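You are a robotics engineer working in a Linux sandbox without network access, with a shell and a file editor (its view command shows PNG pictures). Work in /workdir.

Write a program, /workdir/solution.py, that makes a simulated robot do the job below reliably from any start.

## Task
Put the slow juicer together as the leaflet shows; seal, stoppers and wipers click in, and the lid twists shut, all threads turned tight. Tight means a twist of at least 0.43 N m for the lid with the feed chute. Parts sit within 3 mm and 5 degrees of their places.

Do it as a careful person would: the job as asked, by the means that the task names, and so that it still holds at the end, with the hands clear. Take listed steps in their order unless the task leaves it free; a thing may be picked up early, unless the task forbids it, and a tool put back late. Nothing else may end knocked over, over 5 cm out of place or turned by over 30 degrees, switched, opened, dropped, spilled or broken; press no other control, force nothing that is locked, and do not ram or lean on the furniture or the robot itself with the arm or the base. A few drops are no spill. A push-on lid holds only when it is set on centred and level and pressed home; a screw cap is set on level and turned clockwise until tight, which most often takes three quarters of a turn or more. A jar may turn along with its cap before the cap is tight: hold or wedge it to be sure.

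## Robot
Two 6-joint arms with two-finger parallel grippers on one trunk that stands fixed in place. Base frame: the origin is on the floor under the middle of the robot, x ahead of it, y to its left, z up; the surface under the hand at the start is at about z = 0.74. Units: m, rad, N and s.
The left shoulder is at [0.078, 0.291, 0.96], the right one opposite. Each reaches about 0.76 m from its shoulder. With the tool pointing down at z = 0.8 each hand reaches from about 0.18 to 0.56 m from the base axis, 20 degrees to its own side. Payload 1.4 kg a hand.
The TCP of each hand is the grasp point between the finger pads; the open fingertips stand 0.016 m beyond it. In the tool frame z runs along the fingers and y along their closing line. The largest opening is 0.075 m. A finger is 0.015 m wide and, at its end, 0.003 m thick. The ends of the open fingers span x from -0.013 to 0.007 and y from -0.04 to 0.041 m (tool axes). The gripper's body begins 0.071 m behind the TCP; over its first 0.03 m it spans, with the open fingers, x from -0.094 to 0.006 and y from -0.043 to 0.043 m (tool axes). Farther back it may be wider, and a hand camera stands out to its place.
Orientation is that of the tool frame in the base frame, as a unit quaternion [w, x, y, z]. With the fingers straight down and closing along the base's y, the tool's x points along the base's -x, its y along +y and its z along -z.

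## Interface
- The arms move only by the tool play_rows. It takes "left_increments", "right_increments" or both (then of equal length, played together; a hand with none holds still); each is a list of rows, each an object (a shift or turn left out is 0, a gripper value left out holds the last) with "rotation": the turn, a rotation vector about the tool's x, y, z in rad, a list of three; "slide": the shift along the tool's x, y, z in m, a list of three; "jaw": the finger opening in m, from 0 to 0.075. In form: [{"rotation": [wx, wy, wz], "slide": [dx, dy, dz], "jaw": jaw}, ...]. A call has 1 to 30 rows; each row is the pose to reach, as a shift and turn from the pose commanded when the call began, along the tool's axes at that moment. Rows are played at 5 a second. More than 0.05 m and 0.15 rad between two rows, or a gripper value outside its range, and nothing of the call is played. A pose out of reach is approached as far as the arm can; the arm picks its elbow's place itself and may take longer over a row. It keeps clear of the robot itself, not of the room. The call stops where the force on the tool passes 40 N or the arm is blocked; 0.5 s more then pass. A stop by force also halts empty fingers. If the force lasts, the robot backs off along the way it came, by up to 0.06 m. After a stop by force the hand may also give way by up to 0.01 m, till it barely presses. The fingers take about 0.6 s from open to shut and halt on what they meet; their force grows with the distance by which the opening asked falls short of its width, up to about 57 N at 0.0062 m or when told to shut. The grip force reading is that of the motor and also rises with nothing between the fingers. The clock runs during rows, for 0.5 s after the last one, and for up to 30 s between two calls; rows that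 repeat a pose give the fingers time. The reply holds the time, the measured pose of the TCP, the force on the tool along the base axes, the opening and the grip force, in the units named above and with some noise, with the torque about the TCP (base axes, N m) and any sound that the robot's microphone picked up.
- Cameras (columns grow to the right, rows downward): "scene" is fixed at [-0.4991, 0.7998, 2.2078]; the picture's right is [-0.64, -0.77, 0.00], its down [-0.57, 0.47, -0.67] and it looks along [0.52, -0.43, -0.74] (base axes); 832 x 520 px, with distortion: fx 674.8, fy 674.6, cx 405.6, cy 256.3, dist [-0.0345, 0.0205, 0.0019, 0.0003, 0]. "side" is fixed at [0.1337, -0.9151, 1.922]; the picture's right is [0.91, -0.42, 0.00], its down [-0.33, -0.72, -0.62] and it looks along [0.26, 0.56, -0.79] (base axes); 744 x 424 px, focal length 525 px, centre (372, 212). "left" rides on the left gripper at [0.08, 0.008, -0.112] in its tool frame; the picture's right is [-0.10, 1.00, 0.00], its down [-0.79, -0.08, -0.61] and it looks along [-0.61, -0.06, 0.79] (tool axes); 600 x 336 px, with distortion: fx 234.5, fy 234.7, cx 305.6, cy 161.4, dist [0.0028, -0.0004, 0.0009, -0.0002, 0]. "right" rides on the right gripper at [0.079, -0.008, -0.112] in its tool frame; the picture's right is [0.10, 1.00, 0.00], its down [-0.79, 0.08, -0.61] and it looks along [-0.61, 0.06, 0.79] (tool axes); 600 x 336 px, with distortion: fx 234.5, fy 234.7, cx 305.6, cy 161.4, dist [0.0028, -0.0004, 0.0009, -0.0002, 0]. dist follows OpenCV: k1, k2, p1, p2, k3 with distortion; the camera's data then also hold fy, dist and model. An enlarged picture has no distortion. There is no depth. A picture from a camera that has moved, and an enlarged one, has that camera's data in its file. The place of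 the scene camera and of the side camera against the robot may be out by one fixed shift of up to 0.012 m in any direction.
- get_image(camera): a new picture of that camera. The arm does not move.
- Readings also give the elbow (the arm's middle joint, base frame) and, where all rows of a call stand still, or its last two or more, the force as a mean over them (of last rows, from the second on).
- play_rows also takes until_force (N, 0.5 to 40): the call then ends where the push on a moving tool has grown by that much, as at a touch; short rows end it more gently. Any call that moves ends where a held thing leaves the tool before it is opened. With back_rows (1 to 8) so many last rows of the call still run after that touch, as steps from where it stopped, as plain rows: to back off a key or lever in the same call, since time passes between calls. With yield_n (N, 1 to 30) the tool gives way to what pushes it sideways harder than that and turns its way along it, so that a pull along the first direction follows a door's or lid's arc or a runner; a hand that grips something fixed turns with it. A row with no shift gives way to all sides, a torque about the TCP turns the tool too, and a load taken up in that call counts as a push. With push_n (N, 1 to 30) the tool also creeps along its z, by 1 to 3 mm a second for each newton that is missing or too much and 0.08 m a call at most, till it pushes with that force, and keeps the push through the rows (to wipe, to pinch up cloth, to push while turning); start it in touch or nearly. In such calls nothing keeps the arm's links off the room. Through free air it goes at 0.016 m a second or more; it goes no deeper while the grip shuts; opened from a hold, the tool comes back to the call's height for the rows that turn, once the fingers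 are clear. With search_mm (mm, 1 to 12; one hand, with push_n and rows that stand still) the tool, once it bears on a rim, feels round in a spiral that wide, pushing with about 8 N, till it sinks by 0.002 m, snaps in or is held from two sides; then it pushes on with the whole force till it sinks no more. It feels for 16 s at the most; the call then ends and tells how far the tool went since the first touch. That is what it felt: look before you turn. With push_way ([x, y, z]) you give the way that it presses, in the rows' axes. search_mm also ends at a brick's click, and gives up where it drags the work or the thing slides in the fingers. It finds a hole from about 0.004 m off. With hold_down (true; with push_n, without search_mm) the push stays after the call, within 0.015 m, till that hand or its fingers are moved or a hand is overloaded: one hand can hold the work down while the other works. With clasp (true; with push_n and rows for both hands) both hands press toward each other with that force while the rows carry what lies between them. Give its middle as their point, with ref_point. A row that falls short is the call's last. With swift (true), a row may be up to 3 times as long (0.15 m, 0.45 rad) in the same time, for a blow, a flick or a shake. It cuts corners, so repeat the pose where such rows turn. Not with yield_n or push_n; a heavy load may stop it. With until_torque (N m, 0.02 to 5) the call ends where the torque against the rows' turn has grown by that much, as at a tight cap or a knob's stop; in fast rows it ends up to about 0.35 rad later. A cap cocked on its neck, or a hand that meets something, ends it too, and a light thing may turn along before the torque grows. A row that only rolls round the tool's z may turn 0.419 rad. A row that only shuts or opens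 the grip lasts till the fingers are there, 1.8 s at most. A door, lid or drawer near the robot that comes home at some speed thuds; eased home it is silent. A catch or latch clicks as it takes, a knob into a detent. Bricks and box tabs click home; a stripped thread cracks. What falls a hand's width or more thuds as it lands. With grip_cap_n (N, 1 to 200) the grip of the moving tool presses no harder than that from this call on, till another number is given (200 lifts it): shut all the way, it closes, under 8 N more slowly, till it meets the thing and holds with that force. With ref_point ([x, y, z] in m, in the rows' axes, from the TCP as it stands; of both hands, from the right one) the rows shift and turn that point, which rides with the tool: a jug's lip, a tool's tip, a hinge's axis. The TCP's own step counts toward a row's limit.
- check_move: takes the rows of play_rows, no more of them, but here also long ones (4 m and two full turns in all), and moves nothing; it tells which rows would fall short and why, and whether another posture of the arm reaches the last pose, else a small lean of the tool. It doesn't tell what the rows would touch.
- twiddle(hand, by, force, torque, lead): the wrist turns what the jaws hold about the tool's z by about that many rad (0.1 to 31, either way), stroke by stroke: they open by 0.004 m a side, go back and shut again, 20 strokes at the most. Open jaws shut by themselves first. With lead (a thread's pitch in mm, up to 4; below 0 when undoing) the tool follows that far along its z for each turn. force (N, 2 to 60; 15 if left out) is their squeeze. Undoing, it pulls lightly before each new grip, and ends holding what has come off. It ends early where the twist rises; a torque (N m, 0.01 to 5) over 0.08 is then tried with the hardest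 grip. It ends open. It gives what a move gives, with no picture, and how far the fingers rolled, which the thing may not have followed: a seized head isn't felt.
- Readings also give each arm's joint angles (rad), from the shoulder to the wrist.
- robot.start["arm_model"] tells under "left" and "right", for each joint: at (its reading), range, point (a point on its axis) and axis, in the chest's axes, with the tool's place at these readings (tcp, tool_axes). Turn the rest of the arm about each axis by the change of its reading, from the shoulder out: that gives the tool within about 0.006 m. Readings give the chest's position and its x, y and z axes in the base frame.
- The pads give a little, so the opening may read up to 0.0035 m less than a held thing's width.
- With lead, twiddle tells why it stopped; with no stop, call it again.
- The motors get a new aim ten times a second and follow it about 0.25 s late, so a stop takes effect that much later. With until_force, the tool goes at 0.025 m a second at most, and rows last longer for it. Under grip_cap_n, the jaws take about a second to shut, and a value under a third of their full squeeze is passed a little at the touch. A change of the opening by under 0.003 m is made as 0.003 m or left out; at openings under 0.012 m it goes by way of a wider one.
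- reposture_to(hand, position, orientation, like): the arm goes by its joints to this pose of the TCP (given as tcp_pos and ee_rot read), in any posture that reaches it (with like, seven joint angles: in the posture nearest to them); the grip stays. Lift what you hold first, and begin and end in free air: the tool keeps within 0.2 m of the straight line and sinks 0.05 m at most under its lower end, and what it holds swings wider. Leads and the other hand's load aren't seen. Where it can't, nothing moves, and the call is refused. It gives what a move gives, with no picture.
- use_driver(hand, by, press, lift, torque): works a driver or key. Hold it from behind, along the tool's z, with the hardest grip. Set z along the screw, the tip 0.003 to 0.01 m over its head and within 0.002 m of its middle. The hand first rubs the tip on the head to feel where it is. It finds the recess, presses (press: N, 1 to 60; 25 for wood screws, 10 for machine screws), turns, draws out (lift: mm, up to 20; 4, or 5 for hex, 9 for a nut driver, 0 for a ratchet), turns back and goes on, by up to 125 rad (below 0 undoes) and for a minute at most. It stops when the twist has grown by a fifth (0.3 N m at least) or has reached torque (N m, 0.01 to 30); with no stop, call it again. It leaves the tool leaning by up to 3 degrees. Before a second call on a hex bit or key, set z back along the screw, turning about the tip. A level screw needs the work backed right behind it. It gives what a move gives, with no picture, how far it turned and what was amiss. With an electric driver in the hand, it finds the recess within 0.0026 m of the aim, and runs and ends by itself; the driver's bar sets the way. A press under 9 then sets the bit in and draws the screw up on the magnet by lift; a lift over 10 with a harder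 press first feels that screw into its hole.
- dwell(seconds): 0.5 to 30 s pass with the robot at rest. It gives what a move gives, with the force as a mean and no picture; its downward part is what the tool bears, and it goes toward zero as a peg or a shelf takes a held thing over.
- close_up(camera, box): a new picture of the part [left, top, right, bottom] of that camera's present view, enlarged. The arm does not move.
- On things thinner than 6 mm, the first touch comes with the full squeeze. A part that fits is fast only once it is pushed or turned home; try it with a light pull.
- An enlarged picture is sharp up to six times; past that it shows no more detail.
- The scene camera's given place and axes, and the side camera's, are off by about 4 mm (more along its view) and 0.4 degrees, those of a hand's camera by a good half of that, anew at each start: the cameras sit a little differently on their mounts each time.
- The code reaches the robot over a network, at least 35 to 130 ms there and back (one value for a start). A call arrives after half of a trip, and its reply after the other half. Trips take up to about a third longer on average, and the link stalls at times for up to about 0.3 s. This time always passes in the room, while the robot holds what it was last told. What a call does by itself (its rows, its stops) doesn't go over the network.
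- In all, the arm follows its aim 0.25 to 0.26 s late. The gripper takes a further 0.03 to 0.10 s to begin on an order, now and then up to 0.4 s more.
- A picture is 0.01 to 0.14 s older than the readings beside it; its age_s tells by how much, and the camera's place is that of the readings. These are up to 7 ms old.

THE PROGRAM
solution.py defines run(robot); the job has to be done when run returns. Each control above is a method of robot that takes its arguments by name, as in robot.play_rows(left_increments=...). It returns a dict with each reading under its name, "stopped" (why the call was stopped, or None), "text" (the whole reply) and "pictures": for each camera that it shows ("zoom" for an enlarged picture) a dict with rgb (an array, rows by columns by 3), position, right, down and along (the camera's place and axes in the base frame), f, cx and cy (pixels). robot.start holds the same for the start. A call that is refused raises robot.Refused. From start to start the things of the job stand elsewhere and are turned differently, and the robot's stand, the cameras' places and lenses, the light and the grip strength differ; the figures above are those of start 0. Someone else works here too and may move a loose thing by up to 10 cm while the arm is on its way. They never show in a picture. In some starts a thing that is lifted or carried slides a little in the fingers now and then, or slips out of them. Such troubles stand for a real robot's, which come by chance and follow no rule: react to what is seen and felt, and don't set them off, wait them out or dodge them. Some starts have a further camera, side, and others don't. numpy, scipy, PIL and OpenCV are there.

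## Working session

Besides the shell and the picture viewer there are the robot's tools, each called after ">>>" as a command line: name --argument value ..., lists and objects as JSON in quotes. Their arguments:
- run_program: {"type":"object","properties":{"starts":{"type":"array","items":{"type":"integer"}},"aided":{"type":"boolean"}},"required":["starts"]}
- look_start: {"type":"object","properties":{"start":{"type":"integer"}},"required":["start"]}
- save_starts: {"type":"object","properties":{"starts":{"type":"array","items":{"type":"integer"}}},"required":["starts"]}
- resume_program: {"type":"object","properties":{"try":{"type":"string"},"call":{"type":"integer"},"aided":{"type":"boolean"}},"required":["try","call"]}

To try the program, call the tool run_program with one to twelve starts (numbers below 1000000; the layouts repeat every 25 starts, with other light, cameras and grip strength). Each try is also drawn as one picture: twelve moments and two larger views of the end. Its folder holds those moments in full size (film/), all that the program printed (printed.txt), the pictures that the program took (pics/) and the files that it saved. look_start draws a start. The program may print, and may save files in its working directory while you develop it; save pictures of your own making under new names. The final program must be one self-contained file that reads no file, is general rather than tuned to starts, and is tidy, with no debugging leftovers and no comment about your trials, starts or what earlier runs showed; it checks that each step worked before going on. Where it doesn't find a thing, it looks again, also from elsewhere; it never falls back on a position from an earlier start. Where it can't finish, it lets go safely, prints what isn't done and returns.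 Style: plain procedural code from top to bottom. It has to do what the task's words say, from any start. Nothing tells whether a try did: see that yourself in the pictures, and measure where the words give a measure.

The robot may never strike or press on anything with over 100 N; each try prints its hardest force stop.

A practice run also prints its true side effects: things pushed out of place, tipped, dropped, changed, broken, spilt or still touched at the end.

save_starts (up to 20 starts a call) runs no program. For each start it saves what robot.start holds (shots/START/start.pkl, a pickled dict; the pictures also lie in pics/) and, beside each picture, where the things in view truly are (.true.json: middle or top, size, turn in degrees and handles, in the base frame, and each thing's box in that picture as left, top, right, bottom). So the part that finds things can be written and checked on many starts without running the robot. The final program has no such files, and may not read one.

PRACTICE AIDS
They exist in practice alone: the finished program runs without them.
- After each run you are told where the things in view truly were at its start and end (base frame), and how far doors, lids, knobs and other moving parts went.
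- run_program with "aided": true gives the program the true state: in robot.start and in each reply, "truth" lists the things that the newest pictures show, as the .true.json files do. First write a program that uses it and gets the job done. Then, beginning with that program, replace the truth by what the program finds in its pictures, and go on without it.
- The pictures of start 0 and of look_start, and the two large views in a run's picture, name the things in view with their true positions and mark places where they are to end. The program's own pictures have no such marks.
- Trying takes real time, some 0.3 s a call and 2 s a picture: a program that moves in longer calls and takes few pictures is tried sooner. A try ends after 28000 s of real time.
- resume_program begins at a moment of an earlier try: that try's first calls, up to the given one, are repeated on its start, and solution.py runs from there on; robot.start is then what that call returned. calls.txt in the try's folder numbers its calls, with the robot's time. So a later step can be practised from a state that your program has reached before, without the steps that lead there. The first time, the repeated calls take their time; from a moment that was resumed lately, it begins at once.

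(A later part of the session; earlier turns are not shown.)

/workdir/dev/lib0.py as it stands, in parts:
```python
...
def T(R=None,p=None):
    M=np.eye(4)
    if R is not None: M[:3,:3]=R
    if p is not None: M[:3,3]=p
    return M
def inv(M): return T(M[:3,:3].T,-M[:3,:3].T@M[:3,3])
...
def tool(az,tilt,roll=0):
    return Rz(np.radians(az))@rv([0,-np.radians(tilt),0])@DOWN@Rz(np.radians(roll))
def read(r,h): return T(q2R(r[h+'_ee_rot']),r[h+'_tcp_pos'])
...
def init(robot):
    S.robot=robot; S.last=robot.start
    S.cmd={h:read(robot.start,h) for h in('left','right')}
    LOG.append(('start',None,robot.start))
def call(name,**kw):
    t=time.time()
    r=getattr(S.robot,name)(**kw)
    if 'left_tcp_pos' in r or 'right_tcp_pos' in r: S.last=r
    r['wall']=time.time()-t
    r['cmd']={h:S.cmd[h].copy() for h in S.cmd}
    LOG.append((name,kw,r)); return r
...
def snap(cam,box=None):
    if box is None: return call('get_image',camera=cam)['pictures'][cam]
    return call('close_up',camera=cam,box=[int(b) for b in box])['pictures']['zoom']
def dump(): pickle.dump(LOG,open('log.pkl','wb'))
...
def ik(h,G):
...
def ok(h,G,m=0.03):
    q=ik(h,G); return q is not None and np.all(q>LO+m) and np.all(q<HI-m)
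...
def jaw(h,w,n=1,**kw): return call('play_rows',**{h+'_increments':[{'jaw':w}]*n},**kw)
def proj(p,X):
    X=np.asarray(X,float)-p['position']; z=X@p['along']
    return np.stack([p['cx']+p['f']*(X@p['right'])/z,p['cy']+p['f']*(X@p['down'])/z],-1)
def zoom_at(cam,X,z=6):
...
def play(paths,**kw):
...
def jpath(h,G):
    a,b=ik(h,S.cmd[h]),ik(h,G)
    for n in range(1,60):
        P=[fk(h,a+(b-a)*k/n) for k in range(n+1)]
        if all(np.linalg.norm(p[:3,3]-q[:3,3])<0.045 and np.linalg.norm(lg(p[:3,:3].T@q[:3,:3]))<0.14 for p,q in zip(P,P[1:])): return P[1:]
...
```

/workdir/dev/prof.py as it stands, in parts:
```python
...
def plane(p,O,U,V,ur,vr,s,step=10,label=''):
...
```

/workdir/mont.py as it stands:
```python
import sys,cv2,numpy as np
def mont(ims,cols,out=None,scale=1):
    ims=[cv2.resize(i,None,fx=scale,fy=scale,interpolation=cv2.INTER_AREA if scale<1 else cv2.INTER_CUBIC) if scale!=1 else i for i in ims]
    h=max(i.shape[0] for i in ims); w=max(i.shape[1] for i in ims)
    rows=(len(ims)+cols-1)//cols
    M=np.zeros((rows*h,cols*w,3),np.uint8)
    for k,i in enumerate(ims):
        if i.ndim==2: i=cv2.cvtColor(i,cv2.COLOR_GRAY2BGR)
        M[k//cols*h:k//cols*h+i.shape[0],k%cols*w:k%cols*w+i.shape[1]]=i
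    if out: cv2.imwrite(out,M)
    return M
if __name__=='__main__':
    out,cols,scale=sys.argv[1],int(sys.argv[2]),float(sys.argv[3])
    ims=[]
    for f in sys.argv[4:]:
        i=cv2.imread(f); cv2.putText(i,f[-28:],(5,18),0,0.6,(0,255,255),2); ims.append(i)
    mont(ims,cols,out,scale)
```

View /workdir/v/a.png

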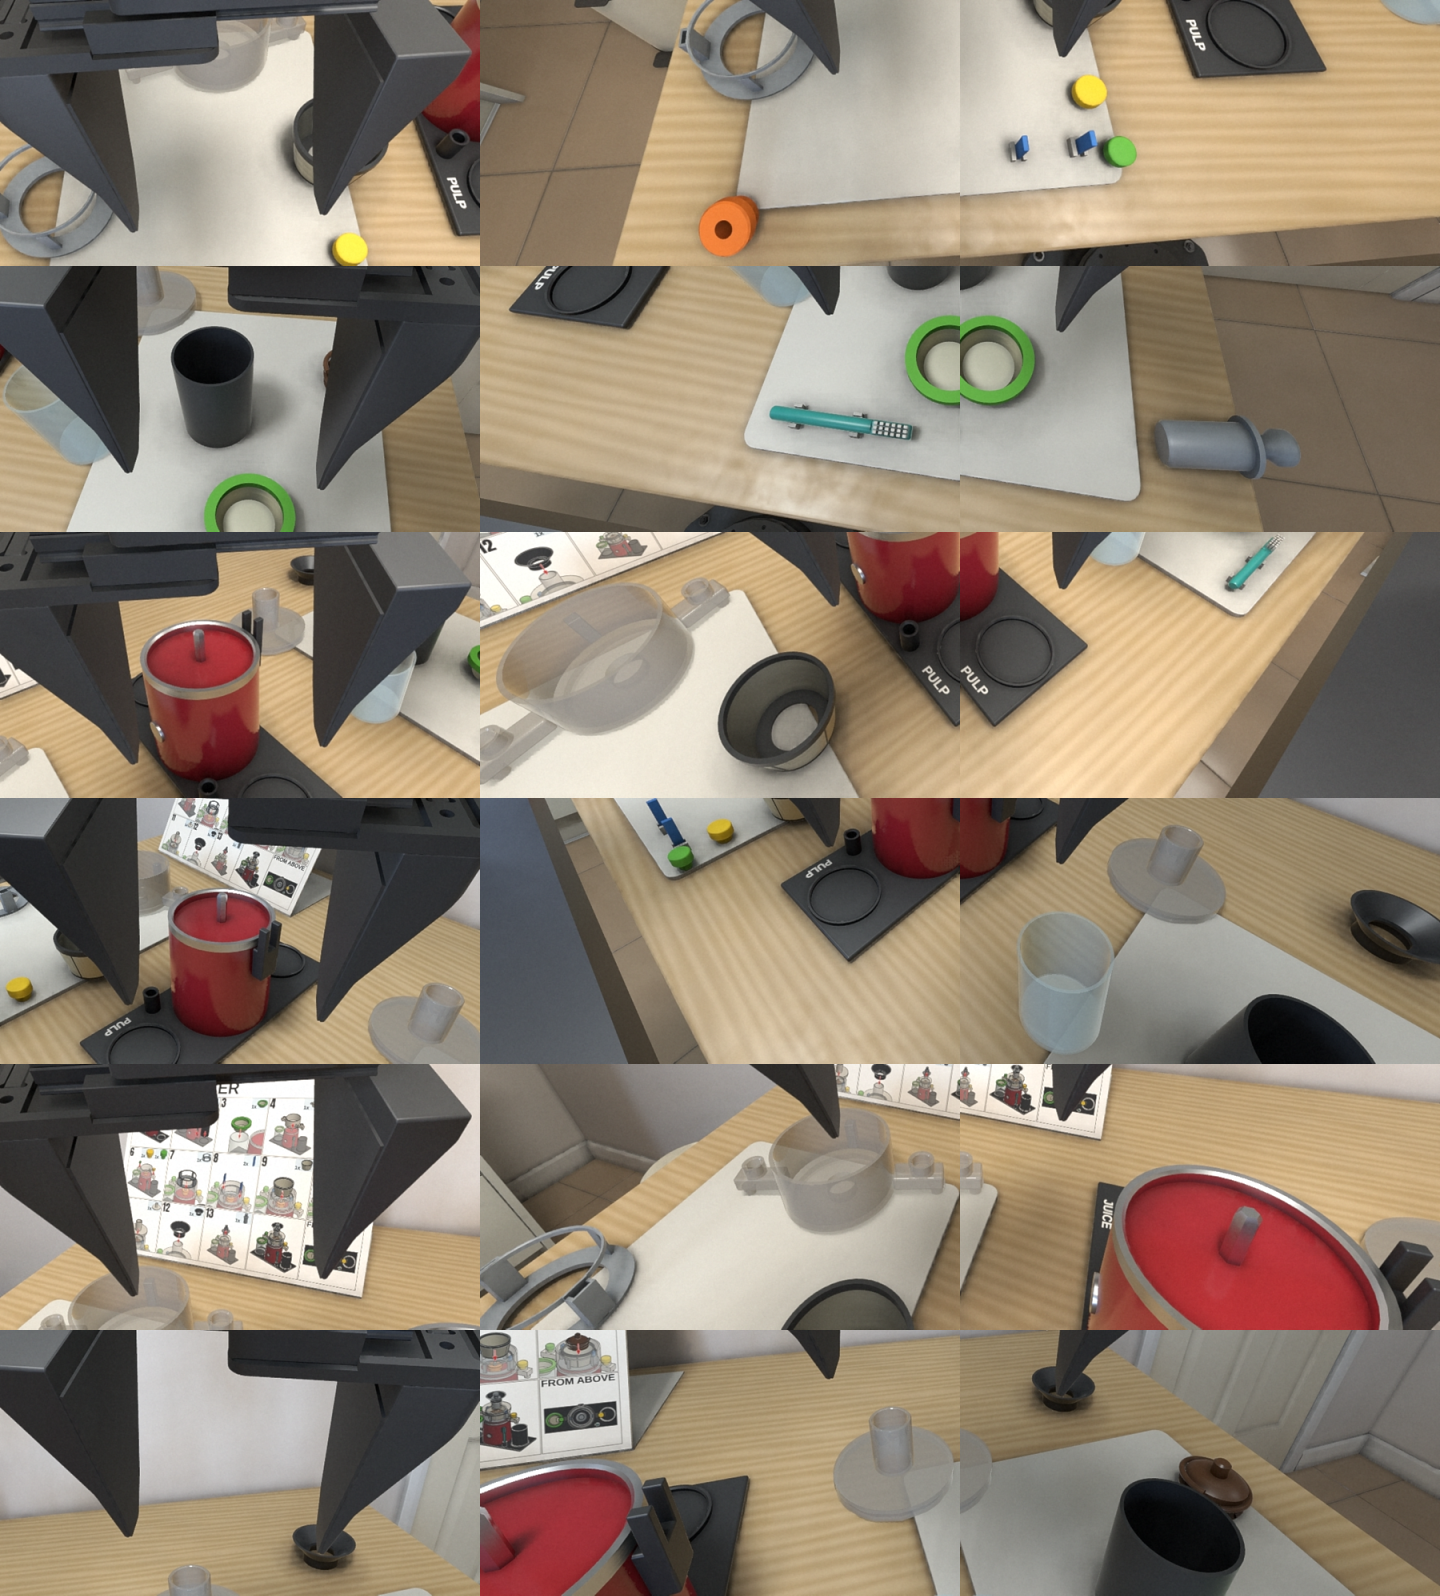

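```bash
cd /workdir; cp dev/e1.py dev/e_survey.py; cat > dev/e1.py <<'E'
def run(robot):
    init(robot); out=[]
    def strip(r): return {k:v for k,v in r.items() if k not in('pictures','truth','text')}
    def go(**G):
        P={h:jpath(h,g) for h,g in G.items()}
        return play({h:p+[p[-1]]*3 for h,p in P.items()})
    # left hand looks level toward the right
    L=T(tool(-60,45),[0.30,0.10,1.10])
    print(ik('left',L))
    go(left=L)
    for w in (0.075,0.02):
        jaw('right',w)
        for roll in (-100,-55,-10,35,80,125):
            G=T(tool(15,10,roll),[0.33,-0.16,0.98])
            if not ok('right',G): print('no',roll); continue
            go(right=G); r=call('dwell',seconds=0.5); c=G@[-0.02,0,-0.06,1]
            out.append((w,roll,strip(r),{'scene':zoom_at('scene',c[:3],6),'side':zoom_at('side',c[:3],6),'left':zoom_at('left',c[:3],1.3)}))
    own=[]
    for w in (0.075,0.05,0.03,0.012,0.0):
        r=jaw('right',w); own.append((strip(r),snap('right',[0,0,600,336]),snap('right',[150,100,450,268])))
    pickle.dump((robot.start,out,own),open('hand.pkl','wb'))
E
cat dev/lib0.py dev/e1.py > solution.py
python3 - <<'E'
import json
for s in range(20):
    print(s,[ [round(x,2) for x in json.load(open(f'/workdir/shots/{s}/pics/000_{c}.json'))['position']] for c in('scene','side')])
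E
```

```text
0 [[-0.5, 0.8, 2.21], [0.13, -0.92, 1.92]]
1 [[0.59, 0.73, 1.68], [-0.37, -1.27, 1.95]]
2 [[0.7, 0.73, 1.5], [-0.25, 1.31, 1.89]]
3 [[-0.18, -1.17, 2.12], [0.67, -0.74, 1.63]]
4 [[-0.14, -0.72, 2.05], [0.64, 0.53, 1.78]]
5 [[0.3, 0.78, 2.11], [0.78, -0.88, 1.53]]
6 [[0.13, -1.13, 2.28], [0.26, 0.53, 1.75]]
7 [[-0.21, 0.7, 2.02], [-0.05, -0.88, 1.99]]
8 [[-0.4, 0.77, 1.84], [0.81, -1.13, 1.76]]
9 [[0.02, -0.81, 2.03], [0.63, 0.61, 1.76]]
10 [[-0.47, -1.08, 2.17], [0.15, -0.86, 1.58]]
11 [[0.53, 0.76, 1.47], [0.52, -1.23, 1.65]]
12 [[-0.17, 0.51, 2.09], [0.2, -1.04, 1.83]]
13 [[0.12, -0.89, 1.46], [0.82, -0.81, 1.46]]
14 [[0.41, 0.77, 1.73], [-0.24, -0.99, 2.27]]
15 [[0.06, 0.82, 1.5], [0.55, -0.9, 1.5]]
16 [[0.63, 0.73, 1.64], [-0.27, 1.07, 2.13]]
17 [[-0.23, 1.12, 2.22], [-0.4, -1.08, 2.22]]
18 [[-0.22, -1.12, 2.18], [0.72, -0.99, 1.91]]
19 [[-0.18, 1.15, 2.24], [0.33, 1.08, 1.9]]
```

>>> run_program --starts '[13]'

```text
start 13: the program ran to its end; ended at 52 s after 68 calls; force stops 0; side effects: none; picture: runs/010_start13/film.png
truly, at the start (base frame, m): juicer motor base middle [0.434, -0.029, 0.827], turned 6.0 degrees; juice beaker middle [0.354, -0.236, 0.795], turned 90.0 degrees; foam sieve middle [0.315, -0.394, 0.762], turned -92.0 degrees; pulp cup middle [0.421, -0.383, 0.8], turned -92.0 degrees; cleaning brush middle [0.253, -0.304, 0.765], turned -2.0 degrees; juicing drum middle [0.559, 0.32, 0.786], turned -93.0 degrees; wiper frame middle [0.403, 0.414, 0.77], turned -93.0 degrees; steel strainer middle [0.391, 0.206, 0.777], turned 179.0 degrees; auger middle [0.436, -0.489, 0.773], turned -92.0 degrees; feed funnel middle [0.582, -0.467, 0.766], turned -60.0 degrees; food pusher middle [0.3, -0.514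, 0.797], turned 75.0 degrees; shaft seal middle [0.238, 0.481, 0.757], turned -160.0 degrees; juice stopper middle [0.287, 0.39, 0.761], turned -93.0 degrees; pulp stopper middle [0.295, 0.322, 0.761], turned -114.0 degrees; silicone wiper middle [0.272, 0.276, 0.775], turned -93.0 degrees; silicone wiper middle [0.269, 0.221, 0.775], turned -93.0 degrees
truly, at the end (base frame, m): juicer motor base middle [0.434, -0.029, 0.827], turned 6.0 degrees; juice beaker middle [0.354, -0.236, 0.795], turned 90.0 degrees; foam sieve middle [0.315, -0.394, 0.762], turned -92.0 degrees; pulp cup middle [0.421, -0.383, 0.8], turned -92.0 degrees; cleaning brush middle [0.253, -0.304, 0.765], turned -2.0 degrees; juicing drum middle [0.559, 0.32, 0.786], turned -93.0 degrees; wiper frame middle [0.403, 0.414, 0.77], turned -93.0 degrees; steel strainer middle [0.391, 0.206, 0.777], turned 179.0 degrees; auger middle [0.436, -0.489, 0.773], turned -92.0 degrees; feed funnel middle [0.582, -0.467, 0.766], turned -60.0 degrees; food pusher middle [0.3, -0.514, 0.797], turned 75.0 degrees; shaft seal middle [0.238, 0.481, 0.757], turned -160.0 degrees; juice stopper middle [0.287, 0.39, 0.761], turned -93.0 degrees; pulp stopper middle [0.295, 0.322, 0.761], turned -114.0 degrees; silicone wiper middle [0.272, 0.276, 0.775], turned -93.0 degrees; silicone wiper middle [0.269, 0.221, 0.775], turned -93.0 degrees
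[-0.5662 -0.2745  1.7208  0.97    0.3333  0.3535]
no 125
no 125
```

```bash
cd /workdir; cat > /tmp/a.py <<'E'
exec(open('/workdir/dev/env.py').read())
st,out,own=pickle.load(open('runs/010_start13/hand.pkl','rb'))
ims=[]
for w,roll,r,ps in out[:5]:
    for c in('scene','side','left'):
        im=ps[c]['rgb'][...,::-1]
        if c=='left': im=im[::-1,::-1]
        im=np.clip((im/255.)**0.6*255,0,255).astype(np.uint8)
        im=cv2.resize(im,None,fx=600/im.shape[1],fy=600/im.shape[1]); ims.append(im)
mont(ims,3,'v/a.png',0.85)
E
python3 /tmp/a.py
```

```text
(no output)
```

View /workdir/v/a.png

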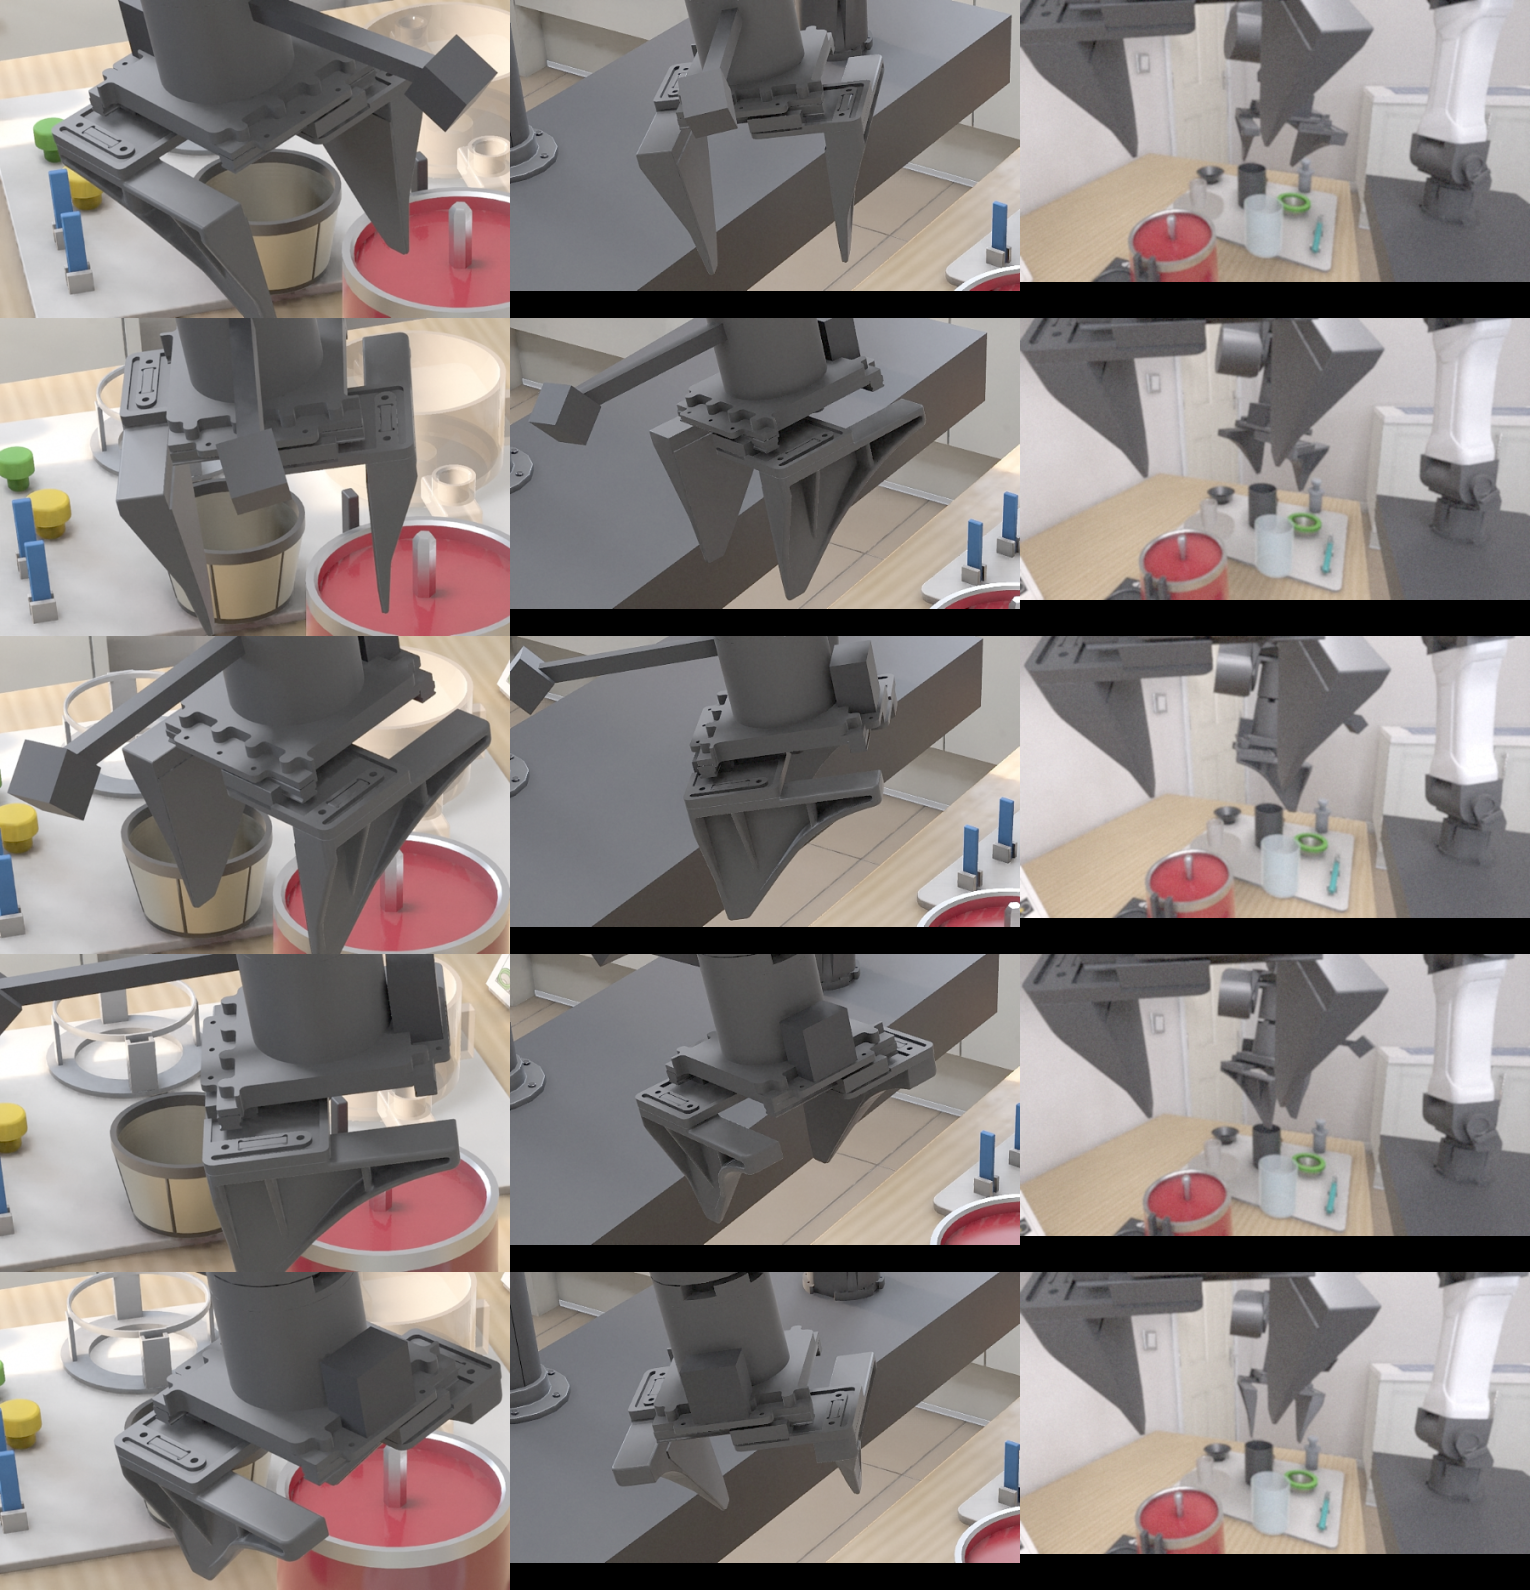

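```bash
cd /workdir; cat > /tmp/a.py <<'E'
exec(open('/workdir/dev/prof.py').read())
st,out,own=pickle.load(open('runs/010_start13/hand.pkl','rb'))
ims=[]
def g(im): return np.clip((im/255.)**0.6*255,0,255).astype(np.uint8)
for i,c,ax,off in [(2,'side','x',None),(3,'scene','x',None),(7,'side','x',None),(8,'scene','x',None),(1,'scene','y',0.0),(0,'side','y',0.0)]:
    w,roll,r,ps=out[i]; M=read(r,'right'); p=dict(ps[c]); p['rgb']=g(p['rgb'])
    e=inv(M)@np.r_[p['position'],1]
    if ax=='x':
        y=np.sign(e[1])*w/2; O=M[:3,3]+M[:3,1]*y
        ims.append(plane(p,O,M[:3,0],-M[:3,2],(-120,100),(-30,160),3,10,f'{i} {c} y={y} eye {e[:3].round(2)}'))
    else:
        ims.append(plane(p,M[:3,3]+M[:3,0]*0.005,M[:3,1],-M[:3,2],(-110,110),(-30,160),3,10,f'{i} {c} eye {e[:3].round(2)}'))
mont(ims,2,'v/a.png',1)
E
python3 /tmp/a.py
```

```text
(no output)
```

View /workdir/v/a.png

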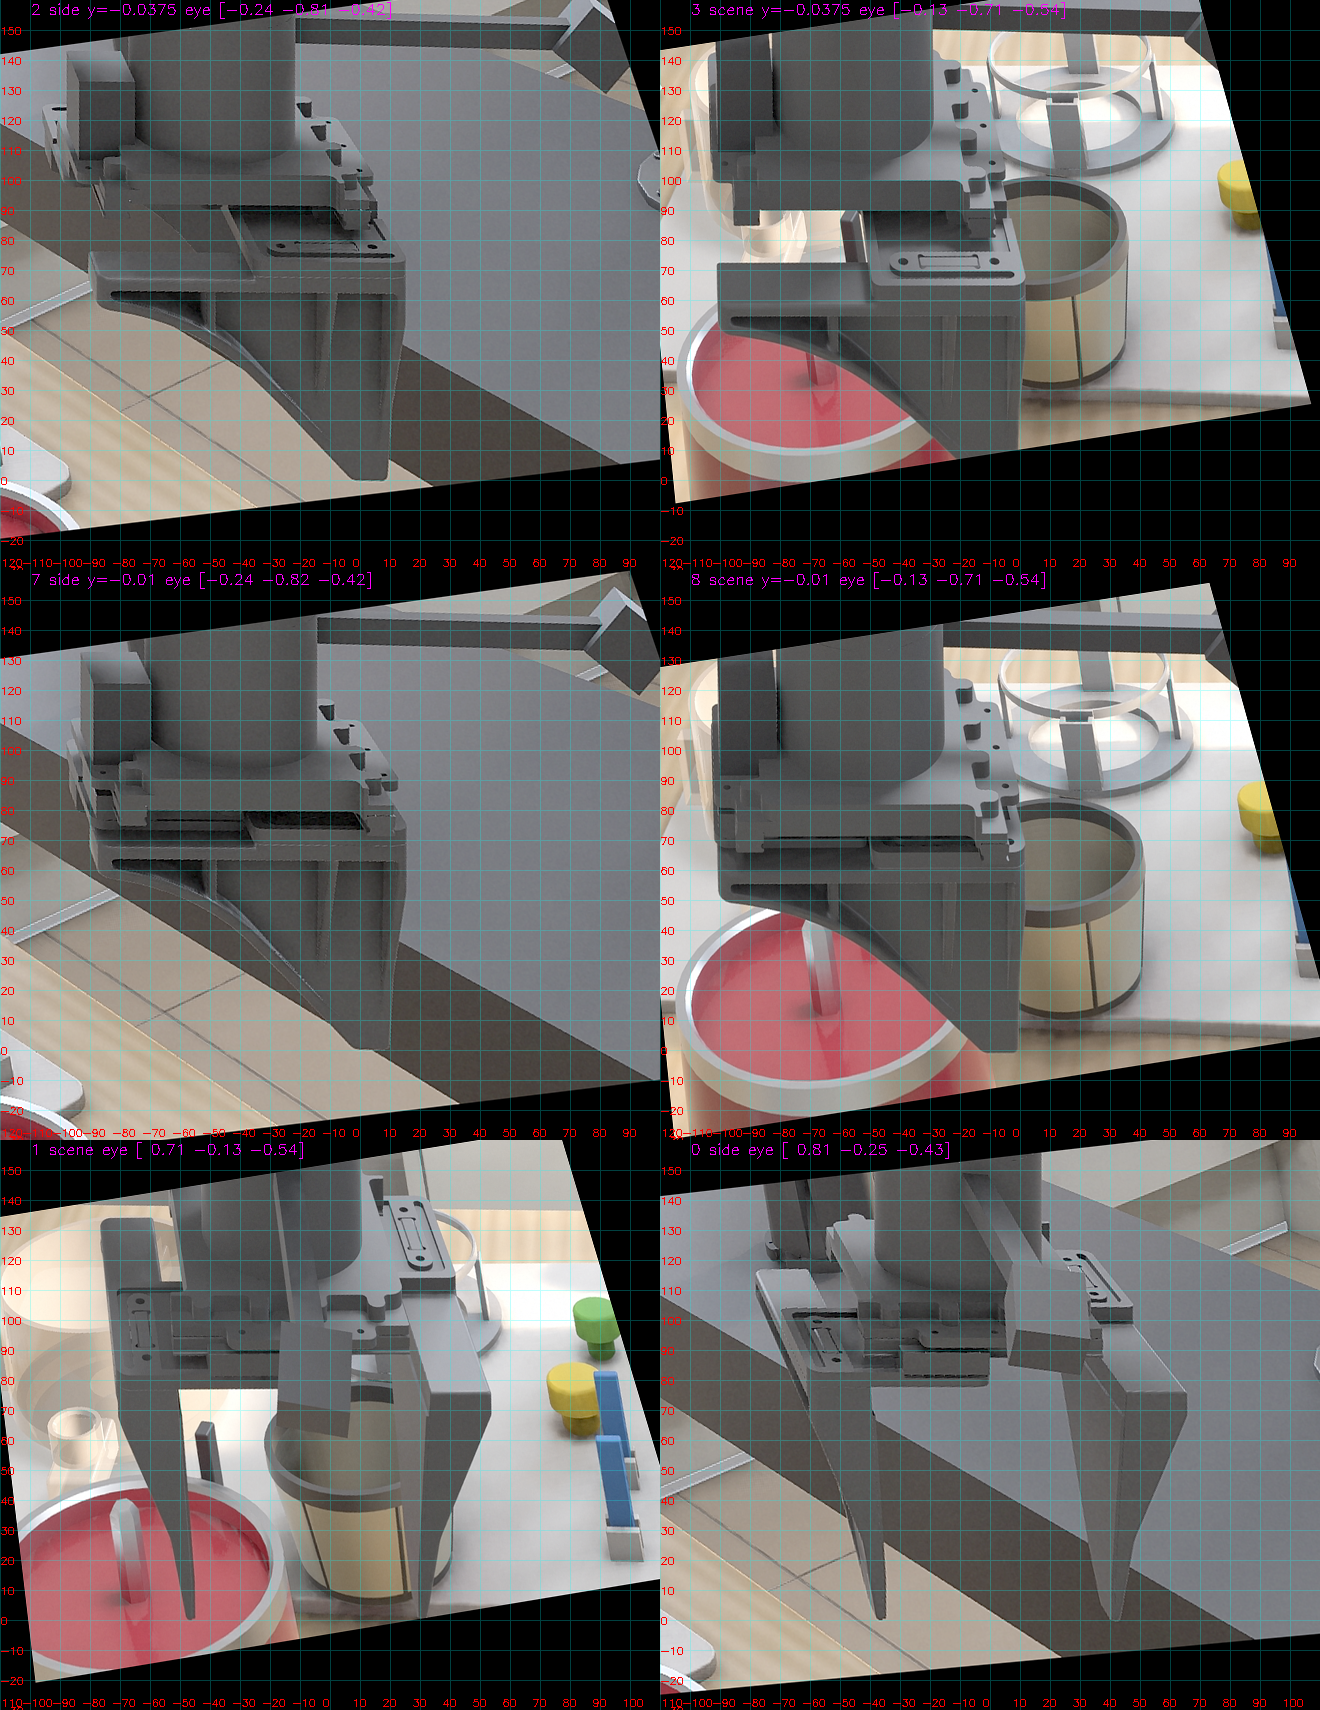

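```bash
cd /workdir; cat > /tmp/a.py <<'E'
exec(open('/workdir/dev/prof.py').read())
st,out,own=pickle.load(open('runs/010_start13/hand.pkl','rb'))
ims=[]
def g(im): return np.clip((im/255.)**0.6*255,0,255).astype(np.uint8)
r,p,z=own[0]; M=read(r,'right'); p=dict(p); p['rgb']=g(p['rgb']); w=r['right_opening']
for y in(-w/2,w/2): ims.append(plane(p,M[:3,3]+M[:3,1]*y,M[:3,0],-M[:3,2],(-110,30),(-30,100),4,10,f'{y}'))
for r,p,z in own[:1]+own[2:]:
    im=g(p['rgb'])[...,::-1].copy(); M=read(r,'right'); w=r['right_opening']
    for y in(-w/2,w/2):
        for x,zz in((0,0),(0.007,0.016),(-0.005,0.016),(0.006,-0.071)):
            u=proj(p,(M@[x,y,zz,1])[:3]); cv2.circle(im,(int(u[0]),int(u[1])),2,(0,0,255),-1)
    ims.append(im[::-1,::-1])
mont(ims,2,'v/a.png',1)
E
python3 /tmp/a.py
```

```text
(no output)
```

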